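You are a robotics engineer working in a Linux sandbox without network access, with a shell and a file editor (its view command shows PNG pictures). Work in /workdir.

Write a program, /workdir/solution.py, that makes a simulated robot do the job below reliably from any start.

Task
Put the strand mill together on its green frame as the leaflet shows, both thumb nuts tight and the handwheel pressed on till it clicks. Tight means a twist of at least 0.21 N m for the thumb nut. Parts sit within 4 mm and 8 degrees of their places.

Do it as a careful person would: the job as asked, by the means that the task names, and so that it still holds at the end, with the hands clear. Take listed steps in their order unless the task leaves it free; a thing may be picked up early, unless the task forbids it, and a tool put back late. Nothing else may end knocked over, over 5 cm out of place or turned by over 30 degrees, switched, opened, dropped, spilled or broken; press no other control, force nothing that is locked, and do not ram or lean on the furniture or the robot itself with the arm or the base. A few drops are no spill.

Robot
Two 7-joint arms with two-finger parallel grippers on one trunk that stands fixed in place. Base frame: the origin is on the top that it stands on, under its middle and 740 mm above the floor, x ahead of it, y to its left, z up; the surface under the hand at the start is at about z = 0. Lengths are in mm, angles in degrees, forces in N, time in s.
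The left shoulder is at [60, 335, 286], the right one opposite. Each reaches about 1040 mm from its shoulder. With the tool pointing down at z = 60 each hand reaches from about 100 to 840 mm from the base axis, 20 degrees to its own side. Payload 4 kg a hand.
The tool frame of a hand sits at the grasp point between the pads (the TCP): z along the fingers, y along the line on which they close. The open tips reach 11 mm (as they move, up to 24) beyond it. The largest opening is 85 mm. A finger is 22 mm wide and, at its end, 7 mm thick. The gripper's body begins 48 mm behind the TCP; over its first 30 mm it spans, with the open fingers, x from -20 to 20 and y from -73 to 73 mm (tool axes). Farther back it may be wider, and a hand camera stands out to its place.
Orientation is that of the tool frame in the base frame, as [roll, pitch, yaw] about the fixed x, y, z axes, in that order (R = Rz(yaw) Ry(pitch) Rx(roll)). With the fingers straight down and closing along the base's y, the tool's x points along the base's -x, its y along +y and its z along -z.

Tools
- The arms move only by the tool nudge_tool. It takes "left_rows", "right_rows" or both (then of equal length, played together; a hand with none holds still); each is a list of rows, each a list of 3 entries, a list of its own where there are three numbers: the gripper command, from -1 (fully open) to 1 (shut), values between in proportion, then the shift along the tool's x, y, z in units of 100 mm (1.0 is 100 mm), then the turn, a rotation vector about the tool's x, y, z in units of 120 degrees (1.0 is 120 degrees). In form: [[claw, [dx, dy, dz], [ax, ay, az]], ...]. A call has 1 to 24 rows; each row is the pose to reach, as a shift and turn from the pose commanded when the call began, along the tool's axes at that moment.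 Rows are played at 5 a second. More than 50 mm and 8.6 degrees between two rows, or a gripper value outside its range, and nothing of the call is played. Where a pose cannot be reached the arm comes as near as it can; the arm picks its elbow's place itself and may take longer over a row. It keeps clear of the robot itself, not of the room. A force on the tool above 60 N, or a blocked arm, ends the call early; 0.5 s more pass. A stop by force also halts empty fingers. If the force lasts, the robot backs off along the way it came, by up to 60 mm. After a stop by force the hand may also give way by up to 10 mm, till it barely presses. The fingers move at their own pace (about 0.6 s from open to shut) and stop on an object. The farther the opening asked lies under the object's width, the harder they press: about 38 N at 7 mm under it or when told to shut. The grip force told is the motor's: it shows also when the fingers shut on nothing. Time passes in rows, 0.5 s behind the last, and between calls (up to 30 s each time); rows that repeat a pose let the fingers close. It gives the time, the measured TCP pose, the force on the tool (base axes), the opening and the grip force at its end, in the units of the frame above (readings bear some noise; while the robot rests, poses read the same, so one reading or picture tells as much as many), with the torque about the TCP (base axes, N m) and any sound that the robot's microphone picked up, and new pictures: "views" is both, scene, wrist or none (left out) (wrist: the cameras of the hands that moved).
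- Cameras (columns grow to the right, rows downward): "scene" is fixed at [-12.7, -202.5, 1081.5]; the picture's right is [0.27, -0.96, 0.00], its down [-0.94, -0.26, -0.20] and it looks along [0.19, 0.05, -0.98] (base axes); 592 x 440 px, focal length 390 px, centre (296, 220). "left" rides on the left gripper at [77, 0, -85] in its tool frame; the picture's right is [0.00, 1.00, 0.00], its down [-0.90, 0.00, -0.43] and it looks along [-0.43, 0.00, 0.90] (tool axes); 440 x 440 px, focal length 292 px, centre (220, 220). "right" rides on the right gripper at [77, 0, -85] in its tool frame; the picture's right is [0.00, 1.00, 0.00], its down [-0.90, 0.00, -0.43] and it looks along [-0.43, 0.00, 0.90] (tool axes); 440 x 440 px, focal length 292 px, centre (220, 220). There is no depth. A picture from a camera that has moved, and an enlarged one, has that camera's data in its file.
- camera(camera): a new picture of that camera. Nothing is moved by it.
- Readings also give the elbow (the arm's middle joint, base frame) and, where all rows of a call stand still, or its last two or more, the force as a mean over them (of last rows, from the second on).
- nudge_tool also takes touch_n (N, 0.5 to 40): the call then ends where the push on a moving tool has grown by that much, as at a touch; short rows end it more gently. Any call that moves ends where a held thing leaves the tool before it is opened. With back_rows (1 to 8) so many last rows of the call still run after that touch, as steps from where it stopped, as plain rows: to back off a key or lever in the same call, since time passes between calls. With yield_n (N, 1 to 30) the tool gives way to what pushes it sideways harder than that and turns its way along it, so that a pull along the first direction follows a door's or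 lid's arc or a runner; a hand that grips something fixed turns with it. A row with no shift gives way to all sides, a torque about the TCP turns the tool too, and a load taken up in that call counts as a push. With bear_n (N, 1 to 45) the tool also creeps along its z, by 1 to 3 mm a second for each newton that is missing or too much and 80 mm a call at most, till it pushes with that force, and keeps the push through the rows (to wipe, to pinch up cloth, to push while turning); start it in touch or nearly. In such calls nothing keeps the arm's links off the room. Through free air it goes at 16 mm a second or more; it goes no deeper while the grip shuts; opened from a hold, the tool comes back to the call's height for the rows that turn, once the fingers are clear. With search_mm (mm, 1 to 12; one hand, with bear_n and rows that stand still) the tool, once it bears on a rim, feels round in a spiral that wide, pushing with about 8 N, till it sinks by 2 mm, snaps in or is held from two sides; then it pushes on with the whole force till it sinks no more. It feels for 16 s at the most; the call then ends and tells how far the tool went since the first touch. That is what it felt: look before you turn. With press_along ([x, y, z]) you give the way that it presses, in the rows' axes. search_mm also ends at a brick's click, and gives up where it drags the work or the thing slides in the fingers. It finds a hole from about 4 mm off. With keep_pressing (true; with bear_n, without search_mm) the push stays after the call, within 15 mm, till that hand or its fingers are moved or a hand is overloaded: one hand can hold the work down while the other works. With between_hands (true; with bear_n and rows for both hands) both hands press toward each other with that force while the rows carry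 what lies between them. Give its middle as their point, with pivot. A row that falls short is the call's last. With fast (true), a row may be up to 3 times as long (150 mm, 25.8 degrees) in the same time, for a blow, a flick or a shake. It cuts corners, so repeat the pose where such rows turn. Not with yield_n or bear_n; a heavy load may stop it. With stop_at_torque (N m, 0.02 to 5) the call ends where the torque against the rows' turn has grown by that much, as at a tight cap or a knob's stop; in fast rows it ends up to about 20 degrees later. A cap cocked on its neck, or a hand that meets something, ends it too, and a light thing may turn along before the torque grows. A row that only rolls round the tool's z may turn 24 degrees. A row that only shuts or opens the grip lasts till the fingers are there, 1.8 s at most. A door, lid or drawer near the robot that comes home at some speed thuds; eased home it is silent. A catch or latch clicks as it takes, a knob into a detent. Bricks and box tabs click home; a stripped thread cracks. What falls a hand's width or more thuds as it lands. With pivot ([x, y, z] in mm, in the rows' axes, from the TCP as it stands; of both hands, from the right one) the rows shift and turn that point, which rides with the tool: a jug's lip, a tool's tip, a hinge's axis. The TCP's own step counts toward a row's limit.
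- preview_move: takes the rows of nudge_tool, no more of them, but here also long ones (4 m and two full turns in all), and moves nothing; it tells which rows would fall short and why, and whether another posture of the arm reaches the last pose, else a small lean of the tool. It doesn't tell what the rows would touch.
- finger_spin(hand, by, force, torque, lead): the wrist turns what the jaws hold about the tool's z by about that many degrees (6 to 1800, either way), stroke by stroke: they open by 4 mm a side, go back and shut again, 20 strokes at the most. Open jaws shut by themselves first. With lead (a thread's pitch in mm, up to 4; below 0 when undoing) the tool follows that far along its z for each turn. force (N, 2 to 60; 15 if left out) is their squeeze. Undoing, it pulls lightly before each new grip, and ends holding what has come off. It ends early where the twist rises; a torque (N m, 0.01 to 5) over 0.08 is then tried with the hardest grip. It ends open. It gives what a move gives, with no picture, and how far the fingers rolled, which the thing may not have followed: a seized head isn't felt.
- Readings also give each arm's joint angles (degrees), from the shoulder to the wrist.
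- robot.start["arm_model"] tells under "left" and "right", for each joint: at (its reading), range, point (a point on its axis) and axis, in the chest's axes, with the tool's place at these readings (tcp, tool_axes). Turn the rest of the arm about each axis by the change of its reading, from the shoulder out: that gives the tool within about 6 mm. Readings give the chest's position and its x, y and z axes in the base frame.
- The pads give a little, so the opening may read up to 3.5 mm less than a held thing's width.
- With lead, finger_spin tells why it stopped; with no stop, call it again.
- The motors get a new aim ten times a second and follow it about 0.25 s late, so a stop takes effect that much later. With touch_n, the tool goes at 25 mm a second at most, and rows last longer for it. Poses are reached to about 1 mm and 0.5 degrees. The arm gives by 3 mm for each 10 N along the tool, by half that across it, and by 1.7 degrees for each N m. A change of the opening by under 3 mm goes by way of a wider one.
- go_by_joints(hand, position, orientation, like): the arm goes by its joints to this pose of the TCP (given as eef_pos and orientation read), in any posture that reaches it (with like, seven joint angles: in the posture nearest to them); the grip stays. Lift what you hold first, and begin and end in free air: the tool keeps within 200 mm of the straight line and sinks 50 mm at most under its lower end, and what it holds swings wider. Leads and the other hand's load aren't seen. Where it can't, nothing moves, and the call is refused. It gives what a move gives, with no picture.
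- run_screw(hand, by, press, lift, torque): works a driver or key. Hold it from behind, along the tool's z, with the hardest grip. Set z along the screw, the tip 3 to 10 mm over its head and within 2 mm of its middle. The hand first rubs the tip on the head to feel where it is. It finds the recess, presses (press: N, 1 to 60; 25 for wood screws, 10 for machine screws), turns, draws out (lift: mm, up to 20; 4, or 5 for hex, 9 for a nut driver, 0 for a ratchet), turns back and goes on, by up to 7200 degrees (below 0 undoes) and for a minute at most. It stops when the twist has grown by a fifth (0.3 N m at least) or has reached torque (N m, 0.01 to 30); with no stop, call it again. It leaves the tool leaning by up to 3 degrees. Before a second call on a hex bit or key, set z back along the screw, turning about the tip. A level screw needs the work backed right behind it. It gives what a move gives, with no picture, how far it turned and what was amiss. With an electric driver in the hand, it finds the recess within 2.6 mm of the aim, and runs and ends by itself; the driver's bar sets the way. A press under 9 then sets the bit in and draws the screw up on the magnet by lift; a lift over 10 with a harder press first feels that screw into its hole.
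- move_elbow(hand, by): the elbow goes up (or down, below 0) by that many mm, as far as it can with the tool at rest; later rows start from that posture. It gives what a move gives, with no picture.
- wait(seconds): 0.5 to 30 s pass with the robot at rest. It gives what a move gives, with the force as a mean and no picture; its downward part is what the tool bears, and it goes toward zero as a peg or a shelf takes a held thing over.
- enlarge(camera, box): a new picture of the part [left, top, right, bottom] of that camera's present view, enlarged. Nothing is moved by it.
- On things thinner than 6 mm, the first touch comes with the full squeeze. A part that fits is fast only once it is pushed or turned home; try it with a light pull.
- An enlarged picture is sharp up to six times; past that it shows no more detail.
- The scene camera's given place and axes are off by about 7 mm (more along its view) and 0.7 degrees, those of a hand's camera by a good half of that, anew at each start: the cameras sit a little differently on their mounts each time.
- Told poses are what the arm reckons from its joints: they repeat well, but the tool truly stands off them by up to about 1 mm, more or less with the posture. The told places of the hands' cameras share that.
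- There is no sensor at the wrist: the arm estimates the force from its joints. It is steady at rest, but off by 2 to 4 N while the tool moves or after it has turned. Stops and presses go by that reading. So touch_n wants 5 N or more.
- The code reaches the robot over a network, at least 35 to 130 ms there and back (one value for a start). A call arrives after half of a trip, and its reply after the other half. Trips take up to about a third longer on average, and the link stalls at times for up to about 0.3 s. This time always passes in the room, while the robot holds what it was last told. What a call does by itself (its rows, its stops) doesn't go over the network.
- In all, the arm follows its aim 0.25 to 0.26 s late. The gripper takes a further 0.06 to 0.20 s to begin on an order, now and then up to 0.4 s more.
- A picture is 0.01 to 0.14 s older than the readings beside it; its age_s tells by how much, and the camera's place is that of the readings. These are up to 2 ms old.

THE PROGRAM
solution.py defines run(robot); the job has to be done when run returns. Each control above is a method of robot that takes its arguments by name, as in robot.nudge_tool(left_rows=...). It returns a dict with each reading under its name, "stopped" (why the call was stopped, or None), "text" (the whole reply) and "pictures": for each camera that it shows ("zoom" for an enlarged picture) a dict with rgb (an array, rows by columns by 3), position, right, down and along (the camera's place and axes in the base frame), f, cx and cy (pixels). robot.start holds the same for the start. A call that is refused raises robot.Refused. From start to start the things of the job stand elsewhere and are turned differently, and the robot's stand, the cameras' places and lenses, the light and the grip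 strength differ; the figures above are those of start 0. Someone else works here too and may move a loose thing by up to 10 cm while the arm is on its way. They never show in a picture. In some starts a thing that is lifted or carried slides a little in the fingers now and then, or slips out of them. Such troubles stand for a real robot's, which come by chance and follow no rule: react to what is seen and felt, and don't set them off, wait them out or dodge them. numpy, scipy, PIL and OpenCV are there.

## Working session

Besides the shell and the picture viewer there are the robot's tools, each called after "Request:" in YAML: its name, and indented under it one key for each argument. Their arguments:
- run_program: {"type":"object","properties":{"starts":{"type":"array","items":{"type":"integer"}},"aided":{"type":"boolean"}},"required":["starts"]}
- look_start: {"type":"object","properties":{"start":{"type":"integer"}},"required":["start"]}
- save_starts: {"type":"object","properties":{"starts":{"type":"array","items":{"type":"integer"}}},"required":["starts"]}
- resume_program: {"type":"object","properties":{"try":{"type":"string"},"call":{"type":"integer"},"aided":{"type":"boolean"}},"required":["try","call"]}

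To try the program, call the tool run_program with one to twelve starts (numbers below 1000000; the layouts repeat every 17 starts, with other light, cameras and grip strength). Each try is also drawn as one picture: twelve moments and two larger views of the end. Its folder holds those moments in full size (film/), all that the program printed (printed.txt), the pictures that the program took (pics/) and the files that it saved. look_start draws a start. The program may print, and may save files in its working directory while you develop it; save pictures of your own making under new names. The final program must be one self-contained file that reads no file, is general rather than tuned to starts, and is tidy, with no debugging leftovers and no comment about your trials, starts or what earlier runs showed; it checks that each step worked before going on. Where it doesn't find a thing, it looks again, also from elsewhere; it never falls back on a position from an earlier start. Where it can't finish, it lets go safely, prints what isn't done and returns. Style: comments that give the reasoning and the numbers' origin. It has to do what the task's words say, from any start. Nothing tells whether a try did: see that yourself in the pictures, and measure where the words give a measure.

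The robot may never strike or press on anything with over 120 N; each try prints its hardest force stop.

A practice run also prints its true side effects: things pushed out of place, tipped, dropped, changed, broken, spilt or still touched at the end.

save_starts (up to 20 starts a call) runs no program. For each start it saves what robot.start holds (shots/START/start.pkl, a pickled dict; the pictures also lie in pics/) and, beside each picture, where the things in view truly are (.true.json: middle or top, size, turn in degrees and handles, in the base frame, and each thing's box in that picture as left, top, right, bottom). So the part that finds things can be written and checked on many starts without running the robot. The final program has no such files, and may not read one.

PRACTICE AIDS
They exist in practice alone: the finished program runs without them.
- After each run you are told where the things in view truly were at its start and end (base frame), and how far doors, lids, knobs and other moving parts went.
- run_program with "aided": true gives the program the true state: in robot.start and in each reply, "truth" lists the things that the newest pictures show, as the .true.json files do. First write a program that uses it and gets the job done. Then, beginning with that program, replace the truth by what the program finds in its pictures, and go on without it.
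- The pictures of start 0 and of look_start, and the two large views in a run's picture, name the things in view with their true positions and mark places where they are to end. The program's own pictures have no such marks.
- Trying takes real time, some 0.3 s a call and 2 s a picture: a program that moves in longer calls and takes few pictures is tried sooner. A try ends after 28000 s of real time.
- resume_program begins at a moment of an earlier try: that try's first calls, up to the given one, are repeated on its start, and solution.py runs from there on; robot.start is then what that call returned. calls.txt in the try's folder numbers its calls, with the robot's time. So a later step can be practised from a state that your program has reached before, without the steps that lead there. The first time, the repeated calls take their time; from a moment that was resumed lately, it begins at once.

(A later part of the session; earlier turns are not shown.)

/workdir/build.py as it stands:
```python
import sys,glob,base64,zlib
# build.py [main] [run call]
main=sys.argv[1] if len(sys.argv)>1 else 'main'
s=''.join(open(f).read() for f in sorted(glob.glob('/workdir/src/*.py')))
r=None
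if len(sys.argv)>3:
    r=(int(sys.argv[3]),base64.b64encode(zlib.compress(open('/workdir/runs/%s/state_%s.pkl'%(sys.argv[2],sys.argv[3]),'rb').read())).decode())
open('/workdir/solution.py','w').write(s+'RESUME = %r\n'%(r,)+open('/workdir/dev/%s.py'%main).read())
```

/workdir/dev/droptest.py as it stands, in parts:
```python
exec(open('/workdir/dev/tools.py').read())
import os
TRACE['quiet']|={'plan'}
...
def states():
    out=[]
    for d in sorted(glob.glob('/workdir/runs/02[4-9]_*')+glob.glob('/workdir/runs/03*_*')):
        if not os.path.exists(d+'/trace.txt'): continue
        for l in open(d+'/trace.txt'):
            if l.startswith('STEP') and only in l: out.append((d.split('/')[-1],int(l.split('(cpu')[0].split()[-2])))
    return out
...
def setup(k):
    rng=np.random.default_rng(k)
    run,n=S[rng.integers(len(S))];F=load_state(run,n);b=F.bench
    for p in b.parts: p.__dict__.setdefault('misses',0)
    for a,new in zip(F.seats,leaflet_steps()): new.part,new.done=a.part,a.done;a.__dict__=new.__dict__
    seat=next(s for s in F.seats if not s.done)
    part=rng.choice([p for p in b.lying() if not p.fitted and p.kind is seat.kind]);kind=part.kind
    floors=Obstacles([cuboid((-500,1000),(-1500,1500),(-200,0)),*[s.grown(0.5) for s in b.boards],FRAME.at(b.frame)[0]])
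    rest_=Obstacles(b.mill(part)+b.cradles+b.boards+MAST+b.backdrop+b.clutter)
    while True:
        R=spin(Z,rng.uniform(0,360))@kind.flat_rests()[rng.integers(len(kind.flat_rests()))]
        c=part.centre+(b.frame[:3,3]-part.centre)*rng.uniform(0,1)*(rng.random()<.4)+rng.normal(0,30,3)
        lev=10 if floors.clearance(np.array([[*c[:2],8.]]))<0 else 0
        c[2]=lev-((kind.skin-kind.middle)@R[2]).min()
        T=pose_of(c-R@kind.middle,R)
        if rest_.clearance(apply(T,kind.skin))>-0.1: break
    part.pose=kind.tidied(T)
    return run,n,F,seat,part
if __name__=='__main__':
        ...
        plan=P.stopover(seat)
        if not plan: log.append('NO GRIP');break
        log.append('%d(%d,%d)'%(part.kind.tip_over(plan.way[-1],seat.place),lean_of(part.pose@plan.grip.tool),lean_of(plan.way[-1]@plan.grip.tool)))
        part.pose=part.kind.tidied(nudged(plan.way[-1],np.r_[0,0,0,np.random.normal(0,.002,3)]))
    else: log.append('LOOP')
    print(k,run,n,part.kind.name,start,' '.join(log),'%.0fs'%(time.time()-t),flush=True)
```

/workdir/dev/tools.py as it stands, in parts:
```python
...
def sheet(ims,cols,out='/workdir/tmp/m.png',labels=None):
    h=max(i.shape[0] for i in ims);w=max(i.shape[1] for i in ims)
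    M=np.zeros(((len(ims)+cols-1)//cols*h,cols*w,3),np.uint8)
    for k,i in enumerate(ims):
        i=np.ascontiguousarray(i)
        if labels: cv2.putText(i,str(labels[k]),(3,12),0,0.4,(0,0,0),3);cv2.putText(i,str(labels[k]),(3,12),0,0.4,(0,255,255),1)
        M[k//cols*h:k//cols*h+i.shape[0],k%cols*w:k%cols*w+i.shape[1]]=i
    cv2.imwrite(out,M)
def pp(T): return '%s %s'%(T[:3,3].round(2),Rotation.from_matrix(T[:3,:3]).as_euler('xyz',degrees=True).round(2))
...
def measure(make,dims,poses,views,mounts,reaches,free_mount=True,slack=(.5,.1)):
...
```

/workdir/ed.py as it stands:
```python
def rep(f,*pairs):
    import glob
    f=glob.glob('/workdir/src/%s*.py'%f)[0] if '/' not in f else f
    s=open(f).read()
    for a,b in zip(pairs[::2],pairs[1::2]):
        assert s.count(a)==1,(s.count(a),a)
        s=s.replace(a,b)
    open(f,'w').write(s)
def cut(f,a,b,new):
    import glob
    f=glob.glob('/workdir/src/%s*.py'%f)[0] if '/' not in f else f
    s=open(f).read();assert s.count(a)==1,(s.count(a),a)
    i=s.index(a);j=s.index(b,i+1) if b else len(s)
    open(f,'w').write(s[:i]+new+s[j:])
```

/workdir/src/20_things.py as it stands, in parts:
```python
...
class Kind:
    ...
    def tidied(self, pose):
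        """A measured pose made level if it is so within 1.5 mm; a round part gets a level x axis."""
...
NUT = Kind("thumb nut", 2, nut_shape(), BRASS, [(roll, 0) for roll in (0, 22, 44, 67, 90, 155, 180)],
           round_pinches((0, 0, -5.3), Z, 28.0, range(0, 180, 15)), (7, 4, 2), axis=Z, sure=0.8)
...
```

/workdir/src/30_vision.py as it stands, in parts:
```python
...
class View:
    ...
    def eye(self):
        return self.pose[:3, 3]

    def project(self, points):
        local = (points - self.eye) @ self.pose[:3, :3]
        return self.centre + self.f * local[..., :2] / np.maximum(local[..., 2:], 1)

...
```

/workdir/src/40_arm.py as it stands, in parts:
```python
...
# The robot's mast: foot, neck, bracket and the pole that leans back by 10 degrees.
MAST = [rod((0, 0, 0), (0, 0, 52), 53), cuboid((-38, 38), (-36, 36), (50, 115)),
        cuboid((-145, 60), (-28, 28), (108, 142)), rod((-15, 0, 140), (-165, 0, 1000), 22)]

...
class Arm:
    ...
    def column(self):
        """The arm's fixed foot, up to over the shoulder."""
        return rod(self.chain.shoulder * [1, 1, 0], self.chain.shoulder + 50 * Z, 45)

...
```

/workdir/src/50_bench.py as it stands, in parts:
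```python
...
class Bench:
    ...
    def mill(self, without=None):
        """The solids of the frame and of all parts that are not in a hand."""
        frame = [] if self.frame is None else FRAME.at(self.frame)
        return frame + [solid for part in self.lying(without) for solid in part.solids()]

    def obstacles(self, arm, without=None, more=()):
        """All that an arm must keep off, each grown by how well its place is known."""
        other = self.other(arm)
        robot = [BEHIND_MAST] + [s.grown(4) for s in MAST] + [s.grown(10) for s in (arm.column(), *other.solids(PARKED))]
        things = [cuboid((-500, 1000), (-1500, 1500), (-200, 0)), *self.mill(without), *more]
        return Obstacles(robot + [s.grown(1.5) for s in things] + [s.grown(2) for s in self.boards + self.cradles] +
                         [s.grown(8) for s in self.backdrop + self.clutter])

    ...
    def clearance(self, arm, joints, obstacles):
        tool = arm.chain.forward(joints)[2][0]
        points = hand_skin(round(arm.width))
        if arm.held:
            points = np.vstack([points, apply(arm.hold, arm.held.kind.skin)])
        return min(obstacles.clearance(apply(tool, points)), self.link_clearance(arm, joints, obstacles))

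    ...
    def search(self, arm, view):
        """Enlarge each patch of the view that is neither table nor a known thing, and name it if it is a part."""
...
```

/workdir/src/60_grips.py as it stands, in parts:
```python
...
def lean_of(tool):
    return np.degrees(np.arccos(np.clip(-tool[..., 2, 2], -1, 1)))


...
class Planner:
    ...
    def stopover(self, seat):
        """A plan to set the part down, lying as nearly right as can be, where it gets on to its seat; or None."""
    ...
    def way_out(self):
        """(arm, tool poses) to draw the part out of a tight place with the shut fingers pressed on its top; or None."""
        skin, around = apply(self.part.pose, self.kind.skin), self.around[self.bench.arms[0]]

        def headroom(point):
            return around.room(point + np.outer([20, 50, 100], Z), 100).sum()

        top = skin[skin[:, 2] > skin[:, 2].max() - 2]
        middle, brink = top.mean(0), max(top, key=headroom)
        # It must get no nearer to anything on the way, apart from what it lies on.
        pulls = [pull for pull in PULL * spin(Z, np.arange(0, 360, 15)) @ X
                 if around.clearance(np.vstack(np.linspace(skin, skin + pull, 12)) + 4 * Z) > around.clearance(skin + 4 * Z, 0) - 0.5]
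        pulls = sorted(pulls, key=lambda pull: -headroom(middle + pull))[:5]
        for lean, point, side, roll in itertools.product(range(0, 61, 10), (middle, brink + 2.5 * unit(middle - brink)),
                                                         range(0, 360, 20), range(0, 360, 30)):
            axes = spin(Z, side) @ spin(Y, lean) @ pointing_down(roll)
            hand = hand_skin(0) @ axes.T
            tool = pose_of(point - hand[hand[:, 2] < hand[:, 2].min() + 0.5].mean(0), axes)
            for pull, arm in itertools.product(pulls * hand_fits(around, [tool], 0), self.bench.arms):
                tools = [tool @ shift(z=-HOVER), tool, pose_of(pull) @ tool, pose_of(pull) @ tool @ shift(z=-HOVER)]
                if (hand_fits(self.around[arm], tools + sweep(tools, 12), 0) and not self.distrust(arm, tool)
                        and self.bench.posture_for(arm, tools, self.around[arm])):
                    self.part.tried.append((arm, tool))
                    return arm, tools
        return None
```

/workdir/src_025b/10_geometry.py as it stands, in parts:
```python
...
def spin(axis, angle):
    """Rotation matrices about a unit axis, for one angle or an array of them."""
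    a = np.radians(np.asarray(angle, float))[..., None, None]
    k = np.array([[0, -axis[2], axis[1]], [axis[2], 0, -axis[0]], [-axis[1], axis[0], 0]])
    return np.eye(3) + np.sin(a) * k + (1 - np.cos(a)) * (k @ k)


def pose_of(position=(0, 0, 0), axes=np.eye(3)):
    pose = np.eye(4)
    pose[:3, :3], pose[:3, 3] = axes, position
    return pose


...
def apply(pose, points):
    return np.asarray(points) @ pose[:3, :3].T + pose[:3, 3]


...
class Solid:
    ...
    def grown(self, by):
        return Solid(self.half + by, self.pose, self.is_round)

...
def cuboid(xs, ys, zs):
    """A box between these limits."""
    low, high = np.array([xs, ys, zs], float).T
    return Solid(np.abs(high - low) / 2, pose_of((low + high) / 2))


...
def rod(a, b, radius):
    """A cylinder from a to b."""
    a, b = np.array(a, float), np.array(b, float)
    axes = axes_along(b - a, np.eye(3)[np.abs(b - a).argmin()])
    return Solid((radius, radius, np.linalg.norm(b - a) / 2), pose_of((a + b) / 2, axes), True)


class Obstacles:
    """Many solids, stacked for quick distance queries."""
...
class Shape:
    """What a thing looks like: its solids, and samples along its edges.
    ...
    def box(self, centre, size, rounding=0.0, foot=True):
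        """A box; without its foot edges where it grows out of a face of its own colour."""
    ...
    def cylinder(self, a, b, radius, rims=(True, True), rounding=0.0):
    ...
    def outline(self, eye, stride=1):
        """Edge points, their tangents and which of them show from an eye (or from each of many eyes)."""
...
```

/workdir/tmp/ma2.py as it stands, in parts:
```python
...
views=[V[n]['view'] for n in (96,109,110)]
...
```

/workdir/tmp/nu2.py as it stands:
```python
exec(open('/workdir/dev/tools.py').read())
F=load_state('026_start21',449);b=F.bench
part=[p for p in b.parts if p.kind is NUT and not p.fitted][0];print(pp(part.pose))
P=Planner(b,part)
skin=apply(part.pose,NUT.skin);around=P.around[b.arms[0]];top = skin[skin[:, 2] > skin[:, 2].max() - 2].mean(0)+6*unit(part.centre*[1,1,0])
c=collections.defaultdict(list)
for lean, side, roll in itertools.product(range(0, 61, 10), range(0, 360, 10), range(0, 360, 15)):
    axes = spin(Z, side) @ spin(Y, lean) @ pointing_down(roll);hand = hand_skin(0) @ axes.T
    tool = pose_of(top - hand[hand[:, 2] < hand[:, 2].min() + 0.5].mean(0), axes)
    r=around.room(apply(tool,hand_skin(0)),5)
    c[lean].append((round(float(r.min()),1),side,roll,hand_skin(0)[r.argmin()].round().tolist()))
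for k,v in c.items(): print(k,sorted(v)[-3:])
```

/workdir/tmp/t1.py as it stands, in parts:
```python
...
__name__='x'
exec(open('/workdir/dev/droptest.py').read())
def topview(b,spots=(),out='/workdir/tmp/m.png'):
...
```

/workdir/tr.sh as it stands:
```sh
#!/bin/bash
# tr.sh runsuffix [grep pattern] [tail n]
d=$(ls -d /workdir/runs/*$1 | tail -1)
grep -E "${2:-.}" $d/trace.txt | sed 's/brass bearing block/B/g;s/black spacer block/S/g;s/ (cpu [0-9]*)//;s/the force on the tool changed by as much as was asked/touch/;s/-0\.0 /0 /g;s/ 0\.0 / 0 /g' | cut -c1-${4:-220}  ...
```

```bash
cd /workdir && head -7 tmp/ma2.py > tmp/ma3.py && cat >> tmp/ma3.py <<'EOF'
def make(xf,w,z0,z1):
    s=Shape(2.0);s.box(((xf-20)/2,0,(z0+z1)/2),(xf+20,2*w,z1-z0),2.0);s.samples=s.samples[s.samples[:,0]>0];return s
for v in views: v.told=v.pose
d,p,_,_=measure(make,dict(xf=73.,w=26.,z0=88.,z1=107.),[np.eye(4)],[(v,'left',0) for v in [views[k] for k in (0,2,3,4,5)]],{'left':np.eye(4),'right':np.eye(4)},[2.5]*8+[2,2,1.5,1],False)
s=Shape(3.0)
s.cylinder((0,0,0),(0,0,48),49.5);s.box((0,0,68),(76,72,44));s.box((-35,0,98),(218,54,22));s.cylinder((-8,0,108),(-165,0,1000),22)
ims=[]
for v in views:
    im=np.ascontiguousarray(v.rgb[:,:,::-1]);P,t,sh=s.outline(v.eye)
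    for p in v.project(P[sh]): cv2.circle(im,tuple(int(round(x)) for x in p),1,(0,255,255),-1)
    ims.append(im)
sheet(ims,3)
EOF
python3 tmp/ma3.py
```

```text
res [0.19 0.17 0.18 0.67 0.67]
{'xf': 81.63, 'w': 25.76, 'z0': 84.85, 'z1': 105.08}
[-9.46 -3.42  3.25] [-1.35  0.77  0.52]
```

View /workdir/tmp/m.png

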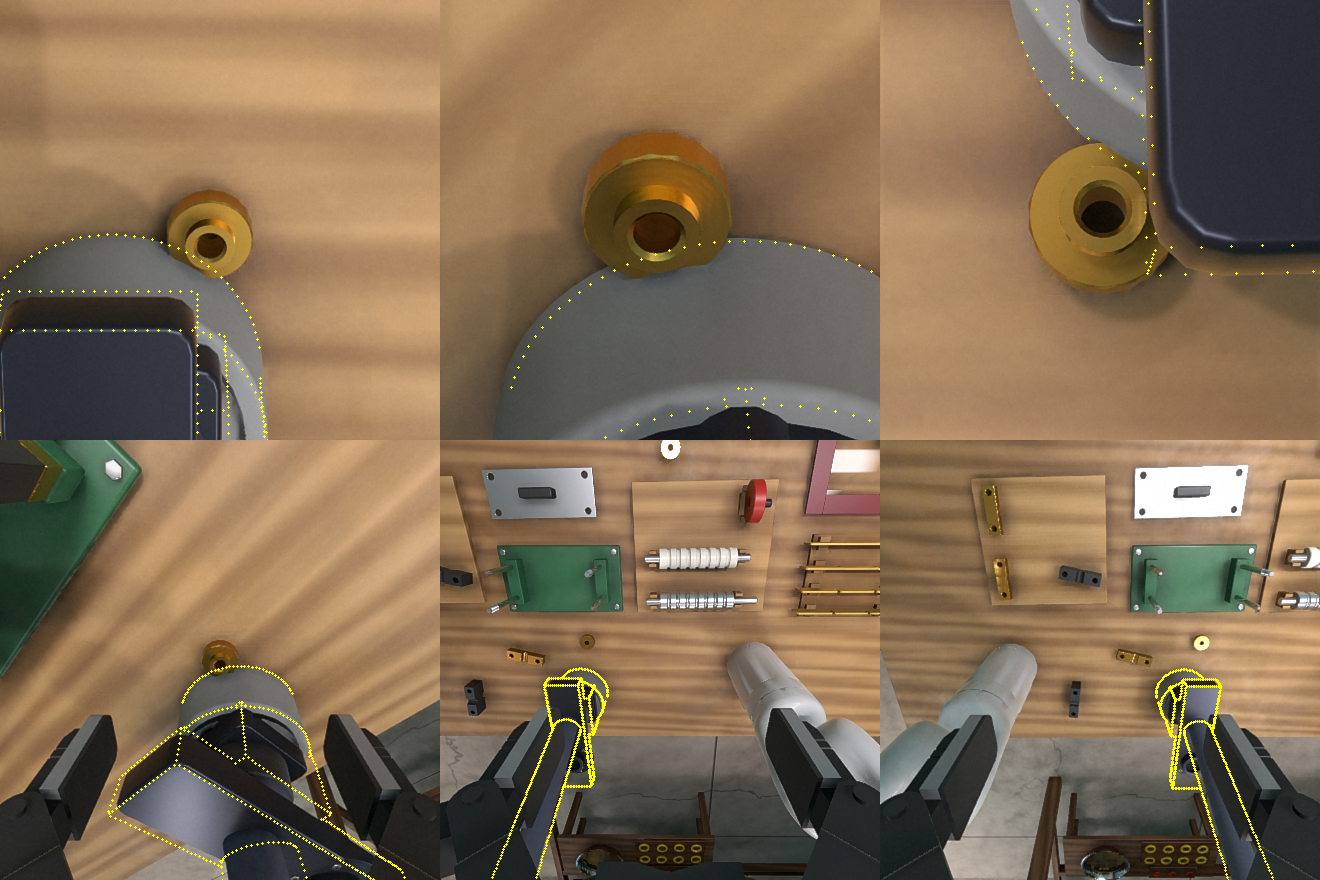

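```bash
cd /workdir && python3 - <<'EOF'
from ed import *
rep('40','''MAST = [rod((0, 0, 0), (0, 0, 52), 53), cuboid((-38, 38), (-36, 36), (50, 115)),
        cuboid((-145, 60), (-28, 28), (108, 142)), rod((-15, 0, 140), (-165, 0, 1000), 22)]''',
'''MAST = [rod((0, 0, 0), (0, 0, 50), 49.5), cuboid((-41, 41), (-36, 36), (48, 90)),
        cuboid((-145, 74), (-27, 27), (87, 110)), rod((-8, 0, 108), (-165, 0, 1000), 24)]''')
rep('50','[s.grown(4) for s in MAST]','[s.grown(2) for s in MAST]')
EOF
head -4 tmp/nu.py > tmp/nu2.py; cat >> tmp/nu2.py <<'EOF'
for i in range(3): t=time.time();w=P.way_out();print(w and (w[0].name,[pp(t) for t in w[1][1:3]],lean_of(w[1][0])),time.time()-t)
print(P.stopover(F.seats[10]))
EOF
python3 tmp/nu2.py
```

```text
[ 52.77 -31.49   0.  ] [-180.      0.    174.59]
('left', ['[123.46 -92.09 102.99] [-180.  -50.  140.]', '[ 64.78 -42.85  38.71] [-180.  -50.  140.]', '[  80.31 -100.81   38.71] [-180.  -50.  140.]', '[ 138.99 -150.05  102.99] [-180.  -50.  140.]'], np.float64(50.0)) 4.978417634963989
None 6.9856603145599365
None 7.059954881668091
None 7.208386421203613
None
```

```bash
cd /workdir && python3 build.py main 026_start21 449
```

```text
(no output)
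```

Request:
resume_program:
  try: "026_start21"
  call: 449

```text
start 21: the program ran to its end; ended at 2060 s after 243 calls; force stops 0; side effects: none; picture: runs/027_start21/film.png
truly, at the start (base frame, mm): brass bearing block middle [78.0, 99.0, 8.0], turned 166.0 degrees; black spacer block middle [-7.0, 213.0, 16.0], turned 83.0 degrees; brass bearing block middle [225.0, 321.0, 18.0], turned -89.0 degrees; brass bearing block middle [431.0, 277.0, 8.0], turned 174.0 degrees; black spacer block middle [230.0, 193.0, 26.0], turned -12.0 degrees; brass bearing block middle [325.0, 322.0, 18.0], turned -89.0 degrees; top plate middle [347.0, 26.0, 15.0], turned -89.0 degrees; silver grooved roller middle [190.0, -224.0, 32.0], turned 4.0 degrees; white grooved roller middle [257.0, -214.0, 32.0], turned -3.0 degrees; thumb nut middle [403.0, -171.0, 8.0], turned 118.0 degrees; thumb nut middle [109.0, -21.0, 8.0], turned -127.0 degrees; red handwheel middle [334.0, -302.0, 38.0], turned -179.0 degrees; mill leaflet middle [555.0, -90.0, 133.0], turned -93.0 degrees; block board middle [275.0, 251.0, 5.0], turned -89.0 degrees; roller board middle [265.0, -224.0, 17.0], turned -89.0 degrees
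truly, at the end (base frame, mm): brass bearing block middle [220.0, 80.0, 42.0], turned -90.0 degrees; black spacer block middle [220.0, -61.0, 64.0], turned -90.0 degrees; brass bearing block middle [220.0, -61.0, 42.0], turned 90.0 degrees; black spacer block middle [220.0, 79.0, 64.0], turned -90.0 degrees; brass bearing block middle [220.0, -60.0, 87.0], turned -90.0 degrees; top plate middle [220.0, 11.0, 109.0], turned -90.0 degrees; silver grooved roller middle [220.0, 2.0, 49.0], turned 0.0 degrees; white grooved roller middle [220.0, 10.0, 80.0], turned 180.0 degrees; thumb nut middle [196.0, 80.0, 109.0], turned 37.0 degrees; thumb nut middle [244.0, -60.0, 109.0], turned 156.0 degrees; red handwheel middle [220.0, -96.0, 49.0], turned 0.0 degrees; red gift box middle [255.0, -705.0, 26.0], turned -90.0 degrees; gold divider middle [241.0, -475.0, 22.0], turned -90.0 degrees; gold divider middle [205.0, -475.0, 22.0], turned -90.0 degrees; gold divider middle [277.0, -475.0, 22.0], turned -90.0 degrees; gold divider middle [169.0, -475.0, 22.0], turned -90.0 degrees
right thumb nut: the thumb nut has slipped out of the fingers
right thumb nut: done
handwheel: done
hands clear: done
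The strand mill is together.
```

```bash
cd /workdir && ./tr.sh 027_start21 '^(draw|on|out|plan|inspected|shut|hold|set down|TROUBLE|search|felt|call.*nudge)' 200 170 | head -50
```

```text
inspected <52.7 -31.6 0 | -180.0 0 -12.6> -0.53
draw out left <52.7 -31.6 0 | -180.0 0 -12.6> <64.1 -43.4 38.7 | -180.0 -50.0 140.0> <79.7 -101.3 38.7 | -180.0 -50.0 140.0> 50.00
on <66.3 -45.3 38.0 | -179.8 -50.0 140.0> [0.00 0.90 -1.90]
out <80.5 -99.9 23.6 | 179.5 -50.5 140.0> [-2.50 6.40 8.60]
search [55.87 -41.22 10.00] [22.78 24.58] [thumb nut] [thumb nut <54.8 -41.5 2.0 | 179.7 -0.7 1.1>] #3
inspected <53.9 -40.5 0 | -180.0 0 1.2> -0.16
draw out left <53.9 -40.5 0 | -180.0 0 1.2> <59.1 -46.4 41.1 | 180.0 30.0 -60.0> <74.6 -104.3 41.1 | 180.0 30.0 -60.0> 30.00
call 478 nudge_tool stopped in row 16 (left hand): touch []
on <59.7 -47.5 41.2 | 179.8 30.0 -60.2> [-1.00 -2.40 1.60]
out <74.6 -104.8 26.4 | -179.7 30.3 -60.0> [-1.10 3.60 4.00]
search [57.79 -45.34 10.00] [22.84 26.75] [thumb nut] [thumb nut <56.4 -46.2 2.6 | -179.7 0.8 -179.4>] #6
inspected <55.2 -46.2 0 | -180.0 0 20.3> 0.01
draw out left <55.2 -46.2 0 | -180.0 0 20.3> <58.1 -51.3 39.9 | -160.0 0 90.0> <73.7 -109.3 39.9 | -160.0 0 90.0> 20.00
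call 495 nudge_tool stopped in row 16 (left hand): touch []
on <58.6 -50.8 38.9 | -159.7 0 90.0> [0.70 -0.10 2.70]
out <74.1 -108.3 38.6 | -159.6 -0.2 90.0> [-1.80 5.30 6.70]
search [69.36 -100.17 10.00] [22.68 26.12] [thumb nut] [thumb nut <67.2 -99.3 0.5 | -179.0 0.3 -178.0>] #9
inspected <66.9 -98.6 0 | -180.0 0 -157.8> 0.05
plan thumb nut left <0.0 0 -26.8 | 0 0.0 -90.0> 28.00 46.00 0.00 0.00 <348.0 12.0 0 | 180.0 0 150.0>
shut 27.60 28.00 <67.2 -98.5 27.3 | 180.0 0 -68.8> <66.8 -98.7 27.0 | -179.8 -0.2 -69.0> [-1.20 -0.40 -0.40]
TROUBLE the thumb nut has slipped out of the fingers
call 517 nudge_tool stopped in row 2 (left hand): the held thing left the tool []
search [67.48 -101.52 10.00] [24.49 26.03] [thumb nut] [thumb nut <65.5 -102.1 -0.8 | -179.3 0.6 -178.9>] #14
inspected <65.7 -101.1 0 | -180.0 0 -146.7> -0.11
plan thumb nut left <0.0 0 -26.8 | 0 0.0 -45.0> 28.00 46.00 0.00 0.00 <348.0 12.0 0 | 180.0 0 0.0>
shut 27.10 28.00 <65.9 -100.9 27.0 | 179.9 -0.3 -101.7> <65.7 -101.3 27.0 | -180.0 -0.2 -101.6> [1.90 -0.10 -1.70]
hold <0.2 -0.1 0 | 0.1 0 -0.0> [0.89 0.89] 27.10 #19
hold <0 0 0.1 | 0.1 -0.2 0.0> [0.89 0.89] 27.10 #20
call 543 nudge_tool stopped in row 9 (left hand): touch []
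set down <348.0 11.6 27.1 | 179.9 -0.2 45.0> <348.0 11.8 26.9 | 179.8 -0.2 45.0> [-0.20 -0.10 0.00]
inspected <348.2 11.6 0 | -180.0 0 -164.4> -0.88
plan thumb nut right <0.0 -14.7 -23.0 | 0 60.0 90.0> 28.00 46.00 60.00 30.00 <348.0 19.5 13.7 | -90.0 0 0.0>
shut 27.10 28.00 <350.5 -2.4 23.1 | -179.6 -59.6 105.1> <350.4 -3.1 22.7 | 179.9 -59.7 105.5> [0.20 1.00 0.10]
hold <-0.3 0.1 -0.4 | 0.1 0.6 0.1> [0.92 0.89] 27.10 #25
hold <0.2 0 0.3 | 0 -0.8 0.0> [0.89 0.89] 27.10 #26
call 578 nudge_tool stopped in row 9 (right hand): touch []
set down <348.1 -3.1 27.9 | 179.9 29.8 -89.9> <348.1 -3.5 28.3 | 180.0 29.8 -89.9> [-2.30 1.20 1.20]
inspected <348.7 20.1 13.7 | -90.0 0 0.2> 0.12
plan thumb nut left <0.0 -10.8 13.4 | 180.0 30.0 -90.0> 28.00 46.00 60.00 30.00 <348.0 12.0 15.0 | 0 0.0 30.0>
shut 26.90 28.00 <349.7 34.4 25.1 | 179.9 -60.3 -90.2> <349.2 34.5 24.6 | -180.0 -60.4 -90.0> [-2.50 -0.80 2.40]
hold <-0.2 -0.1 0.2 | 0.2 0.1 -0.1> [0.99 0.99] 26.90 #31
hold <-5.8 -0.2 9.1 | 0 -15.6 0.0> [0.45 0.34] 16.30 #32
call 610 nudge_tool stopped in row 1 (left hand): the held thing left the tool []
set down <353.7 2.2 73.4 | 179.7 30.0 -60.3> <353.4 2.4 28.5 | 179.7 30.1 -60.1> [1.20 -1.10 -0.70]
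search [345.34 16.16 10.00] [26.29 26.29] [thumb nut] [thumb nut <345.5 15.8 10.9 | -0.8 2.6 180.0>] #33
inspected <345.2 16.4 15.0 | 0 0 -141.7> 0.20
plan thumb nut left <0 0 11.2 | 180.0 0 60.0> 28.00 46.00 0.00 0.00 <244.1 -60.2 116.0 | 0 0.0 -59.9>
shut 27.60 28.00 <345.5 16.0 26.9 | -179.9 0.2 -82.8> <345.7 16.1 26.6 | 180.0 0.1 -82.6> [0.00 -0.80 0.20]
hold <-0.1 -0.1 0.3 | 0 0 -0.0> [1.00 1.00] 27.60 #38
hold <-0.1 0 0.1 | 0 -0.2 0.0> [1.00 1.00] 27.10 #39
```

```bash
cd /workdir && python3 - <<'EOF'
from ed import *
rep('dev/droptest.py',"if l.startswith('STEP') and only in l:","if l.startswith('STEP') and re.search(only,l) and 'start27' not in d and '027_' not in d:","import os","import os,re",
"rest_=Obstacles(b.mill(part)+b.cradles+b.boards+MAST+b.backdrop+b.clutter)","rest_=Obstacles(b.mill(part)+b.cradles+b.boards+MAST+b.backdrop+b.clutter+[a.column() for a in b.arms])",
"    part.pose=kind.tidied(T)\n","""    if rng.random()<.6:
        d=spin(Z,rng.uniform(0,360))@X
        for i in range(90 if kind is NUT else 40):
            if rest_.clearance(apply(T,kind.skin)+d)<-0.1 or T[0,3]<-30 or (floors.clearance(np.array([[*T[:2,3],8.]])+12*d)<0)!=(lev>0): break
            T=pose_of(d)@T
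    part.pose=kind.tidied(T)
""","        if not plan: log.append('NO GRIP');break\n","""        if not plan:
            w=P.way_out()
            if not w: log.append('NO GRIP');break
            log.append('DRAG(%d)'%lean_of(w[1][1]));part.pose=pose_of((w[1][2]-w[1][1])[:3,3]*.9)@part.pose;continue
""")
EOF
(timeout 560 python3 dev/droptest.py 1000 400 'block' > tmp/d1.txt 2>&1 & timeout 560 python3 dev/droptest.py 2000 400 'nut' > tmp/d2.txt 2>&1; wait); wc -l tmp/d?.txt; grep -hE "NO GRIP|LOOP|DRAG|rror" tmp/d?.txt | sed 's/  */ /g'
```

```text
  133 tmp/d1.txt
   89 tmp/d2.txt
  222 total
1001 026_start22 384 brass bearing block [-11.29 49.01 19. ] [90. 0. 5.64] DRAG(10) 90(0,0) 0(50,40) seat(0) 13s
1018 026_start22 239 black spacer block [-137.18 -21.94 9. ] [ 90. 0. 163.77] DRAG(0) 0(29,60) seat(0) 9s
1022 026_start22 80 brass bearing block [164.04 156.69 7.5 ] [180. 0. 118.19] DRAG(0) 180(0,0) 90(39,50) 0(49,39) seat(0) 11s
1045 026_start18 153 brass bearing block [-171.15 -75.87 9. ] [ 90. 0. 108.77] DRAG(0) 90(0,0) 0(50,40) seat(0) 4s
1088 024_start2 244 black spacer block [45.32 35.82 19. ] [90. 0. 13.91] DRAG(0) 0(40,50) seat(0) 12s
2008 025_start9 465 thumb nut [ 23.67 -41.6 10. ] [180. 0. 66.89] NO GRIP 19s
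2029 025_start11 401 thumb nut [-207.13 47.1 15. ] [ 0. 0. 13.83] DRAG(29) seat(0) 13s
2039 026_start22 474 thumb nut [ 40.07 -16.96 23.7 ] [-90. 0. 148.91] DRAG(10) 0(41,59) seat(0) 20s
2046 025_start10 391 thumb nut [ 43.47 -37.79 10. ] [-180. 0. -175.01] DRAG(19) 90(59,29) 0(59,30) seat(0) 20s
2057 025_start9 388 thumb nut [ 144.79 -339.25 13.7 ] [-90. 0. -63.05] DRAG(0) 90(0,0) 0(60,30) seat(0) 14s
2067 025_start16 492 thumb nut [-231.23 -59.85 0. ] [180. 0. 44.31] DRAG(29) 90(59,29) 0(54,35) seat(0) 15s
2075 025_start7 410 thumb nut [-21.29 36.08 23.7 ] [-90. 0. -87.01] NO GRIP 27s
2082 024_start1 459 thumb nut [ 198.64 -380.27 13.7 ] [ -90. 0. -102.56] DRAG(10) 90(0,0) 0(59,30) seat(0) 14s
2085 025_start8 552 thumb nut [44.15 0.56 23.7 ] [ -90. 0. -102.98] DRAG(19) 0(33,59) seat(0) 28s
```

```bash
cd /workdir && sed -i 's/itertools.product(range(0, 61, 10), (middle/itertools.product(range(0, 81, 10), (middle/' src/60_grips.py && (for s in 2008 2075; do python3 dev/droptest.py $s 1 nut; done; python3 dev/jobtest.py 025_start0 026_start18 026_start19 026_start20 026_start21 026_start22 026_start23 > tmp/j1.txt 2>&1 &  python3 dev/jobtest.py start7 start8 start9 start10 start11 start12 start13 start14 start15 start16 > tmp/j2.txt 2>&1; wait); cat tmp/j1.txt tmp/j2.txt | sed 's/ | / /g'; python3 build.py
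```

```text
2008 025_start9 465 thumb nut [ 23.67 -41.6   10.  ] [180.     0.    66.89] NO GRIP 26s
2075 025_start7 410 thumb nut [-21.29  36.08  23.7 ] [-90.     0.   -87.01] NO GRIP 30s
025_start0 thL0/0 L0/0 L0/0 L4/5 L0/0 R0/0 R15/0 R0/0 R0/0 R0/0 R0/0 L0/0 R18/18 33s
026_start18 blL0/0 R0/0 grope2(0s) L0/0 L1/0 L0/0 L35/35 L0/0 L0/0 L5/5 L0/0 R0/0 R0/0 L0/0 L10/10 32s
026_start19 thR0/0 R11/0 L0/0 L0/0 R0/0 L20/20!4 L0/0 R20/20 L0/0 R0/0 R0/0 R0/0 L10/10 22s
026_start20 R6/15 L0/0 L21/15 L0/0 L0/0 R15/0 R0/0 R5/5 R0/0 grope2(0s) L5/5 grope10(0s) R0/0 R18/18 33s
026_start21 R0/0 L0/0 L1/0 R0/0 grope2(0s) R0/0 grope1(0s) L0/0 R0/0 L0/0 R0/0 R0/0 L0/0 R5/5 20s
026_start22 blR0/0 grope2(0s) R0/0 L8/0 L0/0 R0/0 L0/0 L0/0 R0/0 L0/0 R0/0 R0/0 L0/0 R5/5 19s
026_start23 blR5/15 R5/5!4 L20/20 L0/0 R0/0 L20/20 R0/0 R0/0 L0/0 L0/0 L1/0 L5/5 R0/0 R11/10 67s
025_start7 thL0/0 L11/0 R0/0 L3/5 L0/0 L0/0 L5/5 R0/0 L0/0 R0/0 R0/0 R0/0 R18/18 26s
025_start8 blL0/0 L0/0 R0/0 L2/5 L0/0 L0/0 R15/0 R0/0 L0/0 R0/0 L0/0 R0/0 R18/18 25s
025_start9 blL0/0 L0/0 R5/5 L1/0 R0/0 R0/0 L0/0 R0/0 L0/0 L0/0 L36/10 R0/0 R10/10 22s
025_start10 R18/5 R0/0 L0/0 L5/5 L0/0 L2/0 R15/15 L3/0 L0/0 L0/0 R0/0 R10/10 grope8(0s) L60/30 grope8(0s) L0/0 L10/10 31s
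025_start11 blR3/0 thR0/0 R0/0 R0/0 L0/0 L0/0 R0/0 R0/0 R0/0 L0/0 R1/0 L0/0 L0/0 R10/10 18s
025_start12 R0/0 R6/0 L0/0 R0/0 L0/0 L0/0 L0/0 R5/5 R0/0 L0/0 R0/0 R10/10 15s
025_start13 L0/0 R0/0 R50/40 R0/0 L0/0 L0/0!6 R0/0 L0/0 R0/0 R0/0 L1/0 L0/0 R0/0 R18/18 24s
025_start14 R0/0!4 R0/0 L0/0 R0/0 R0/0 L1/0 L1/5!5 L4/5 L0/0 R1/0 R0/0 L0/0 L10/10 20s
025_start15 thR0/0 R0/0 R0/0 L0/0 R0/0 L20/20!4 R0/0 R5/5 L0/0 R0/0 R0/0 L0/0 R10/10 16s
025_start16 blR3/0 R0/0 R0/0 L0/0 R0/0 L0/0 R0/0 R1/5 R0/0 L3/0 R2/0 R0/0 L0/0 R10/10 17s
```

```bash
cd /workdir && sed -i 's/itertools.product(range(0, 81, 10), (middle/itertools.product(range(0, 61, 10), (middle/' src/60_grips.py && python3 build.py
```

```text
(no output)
```

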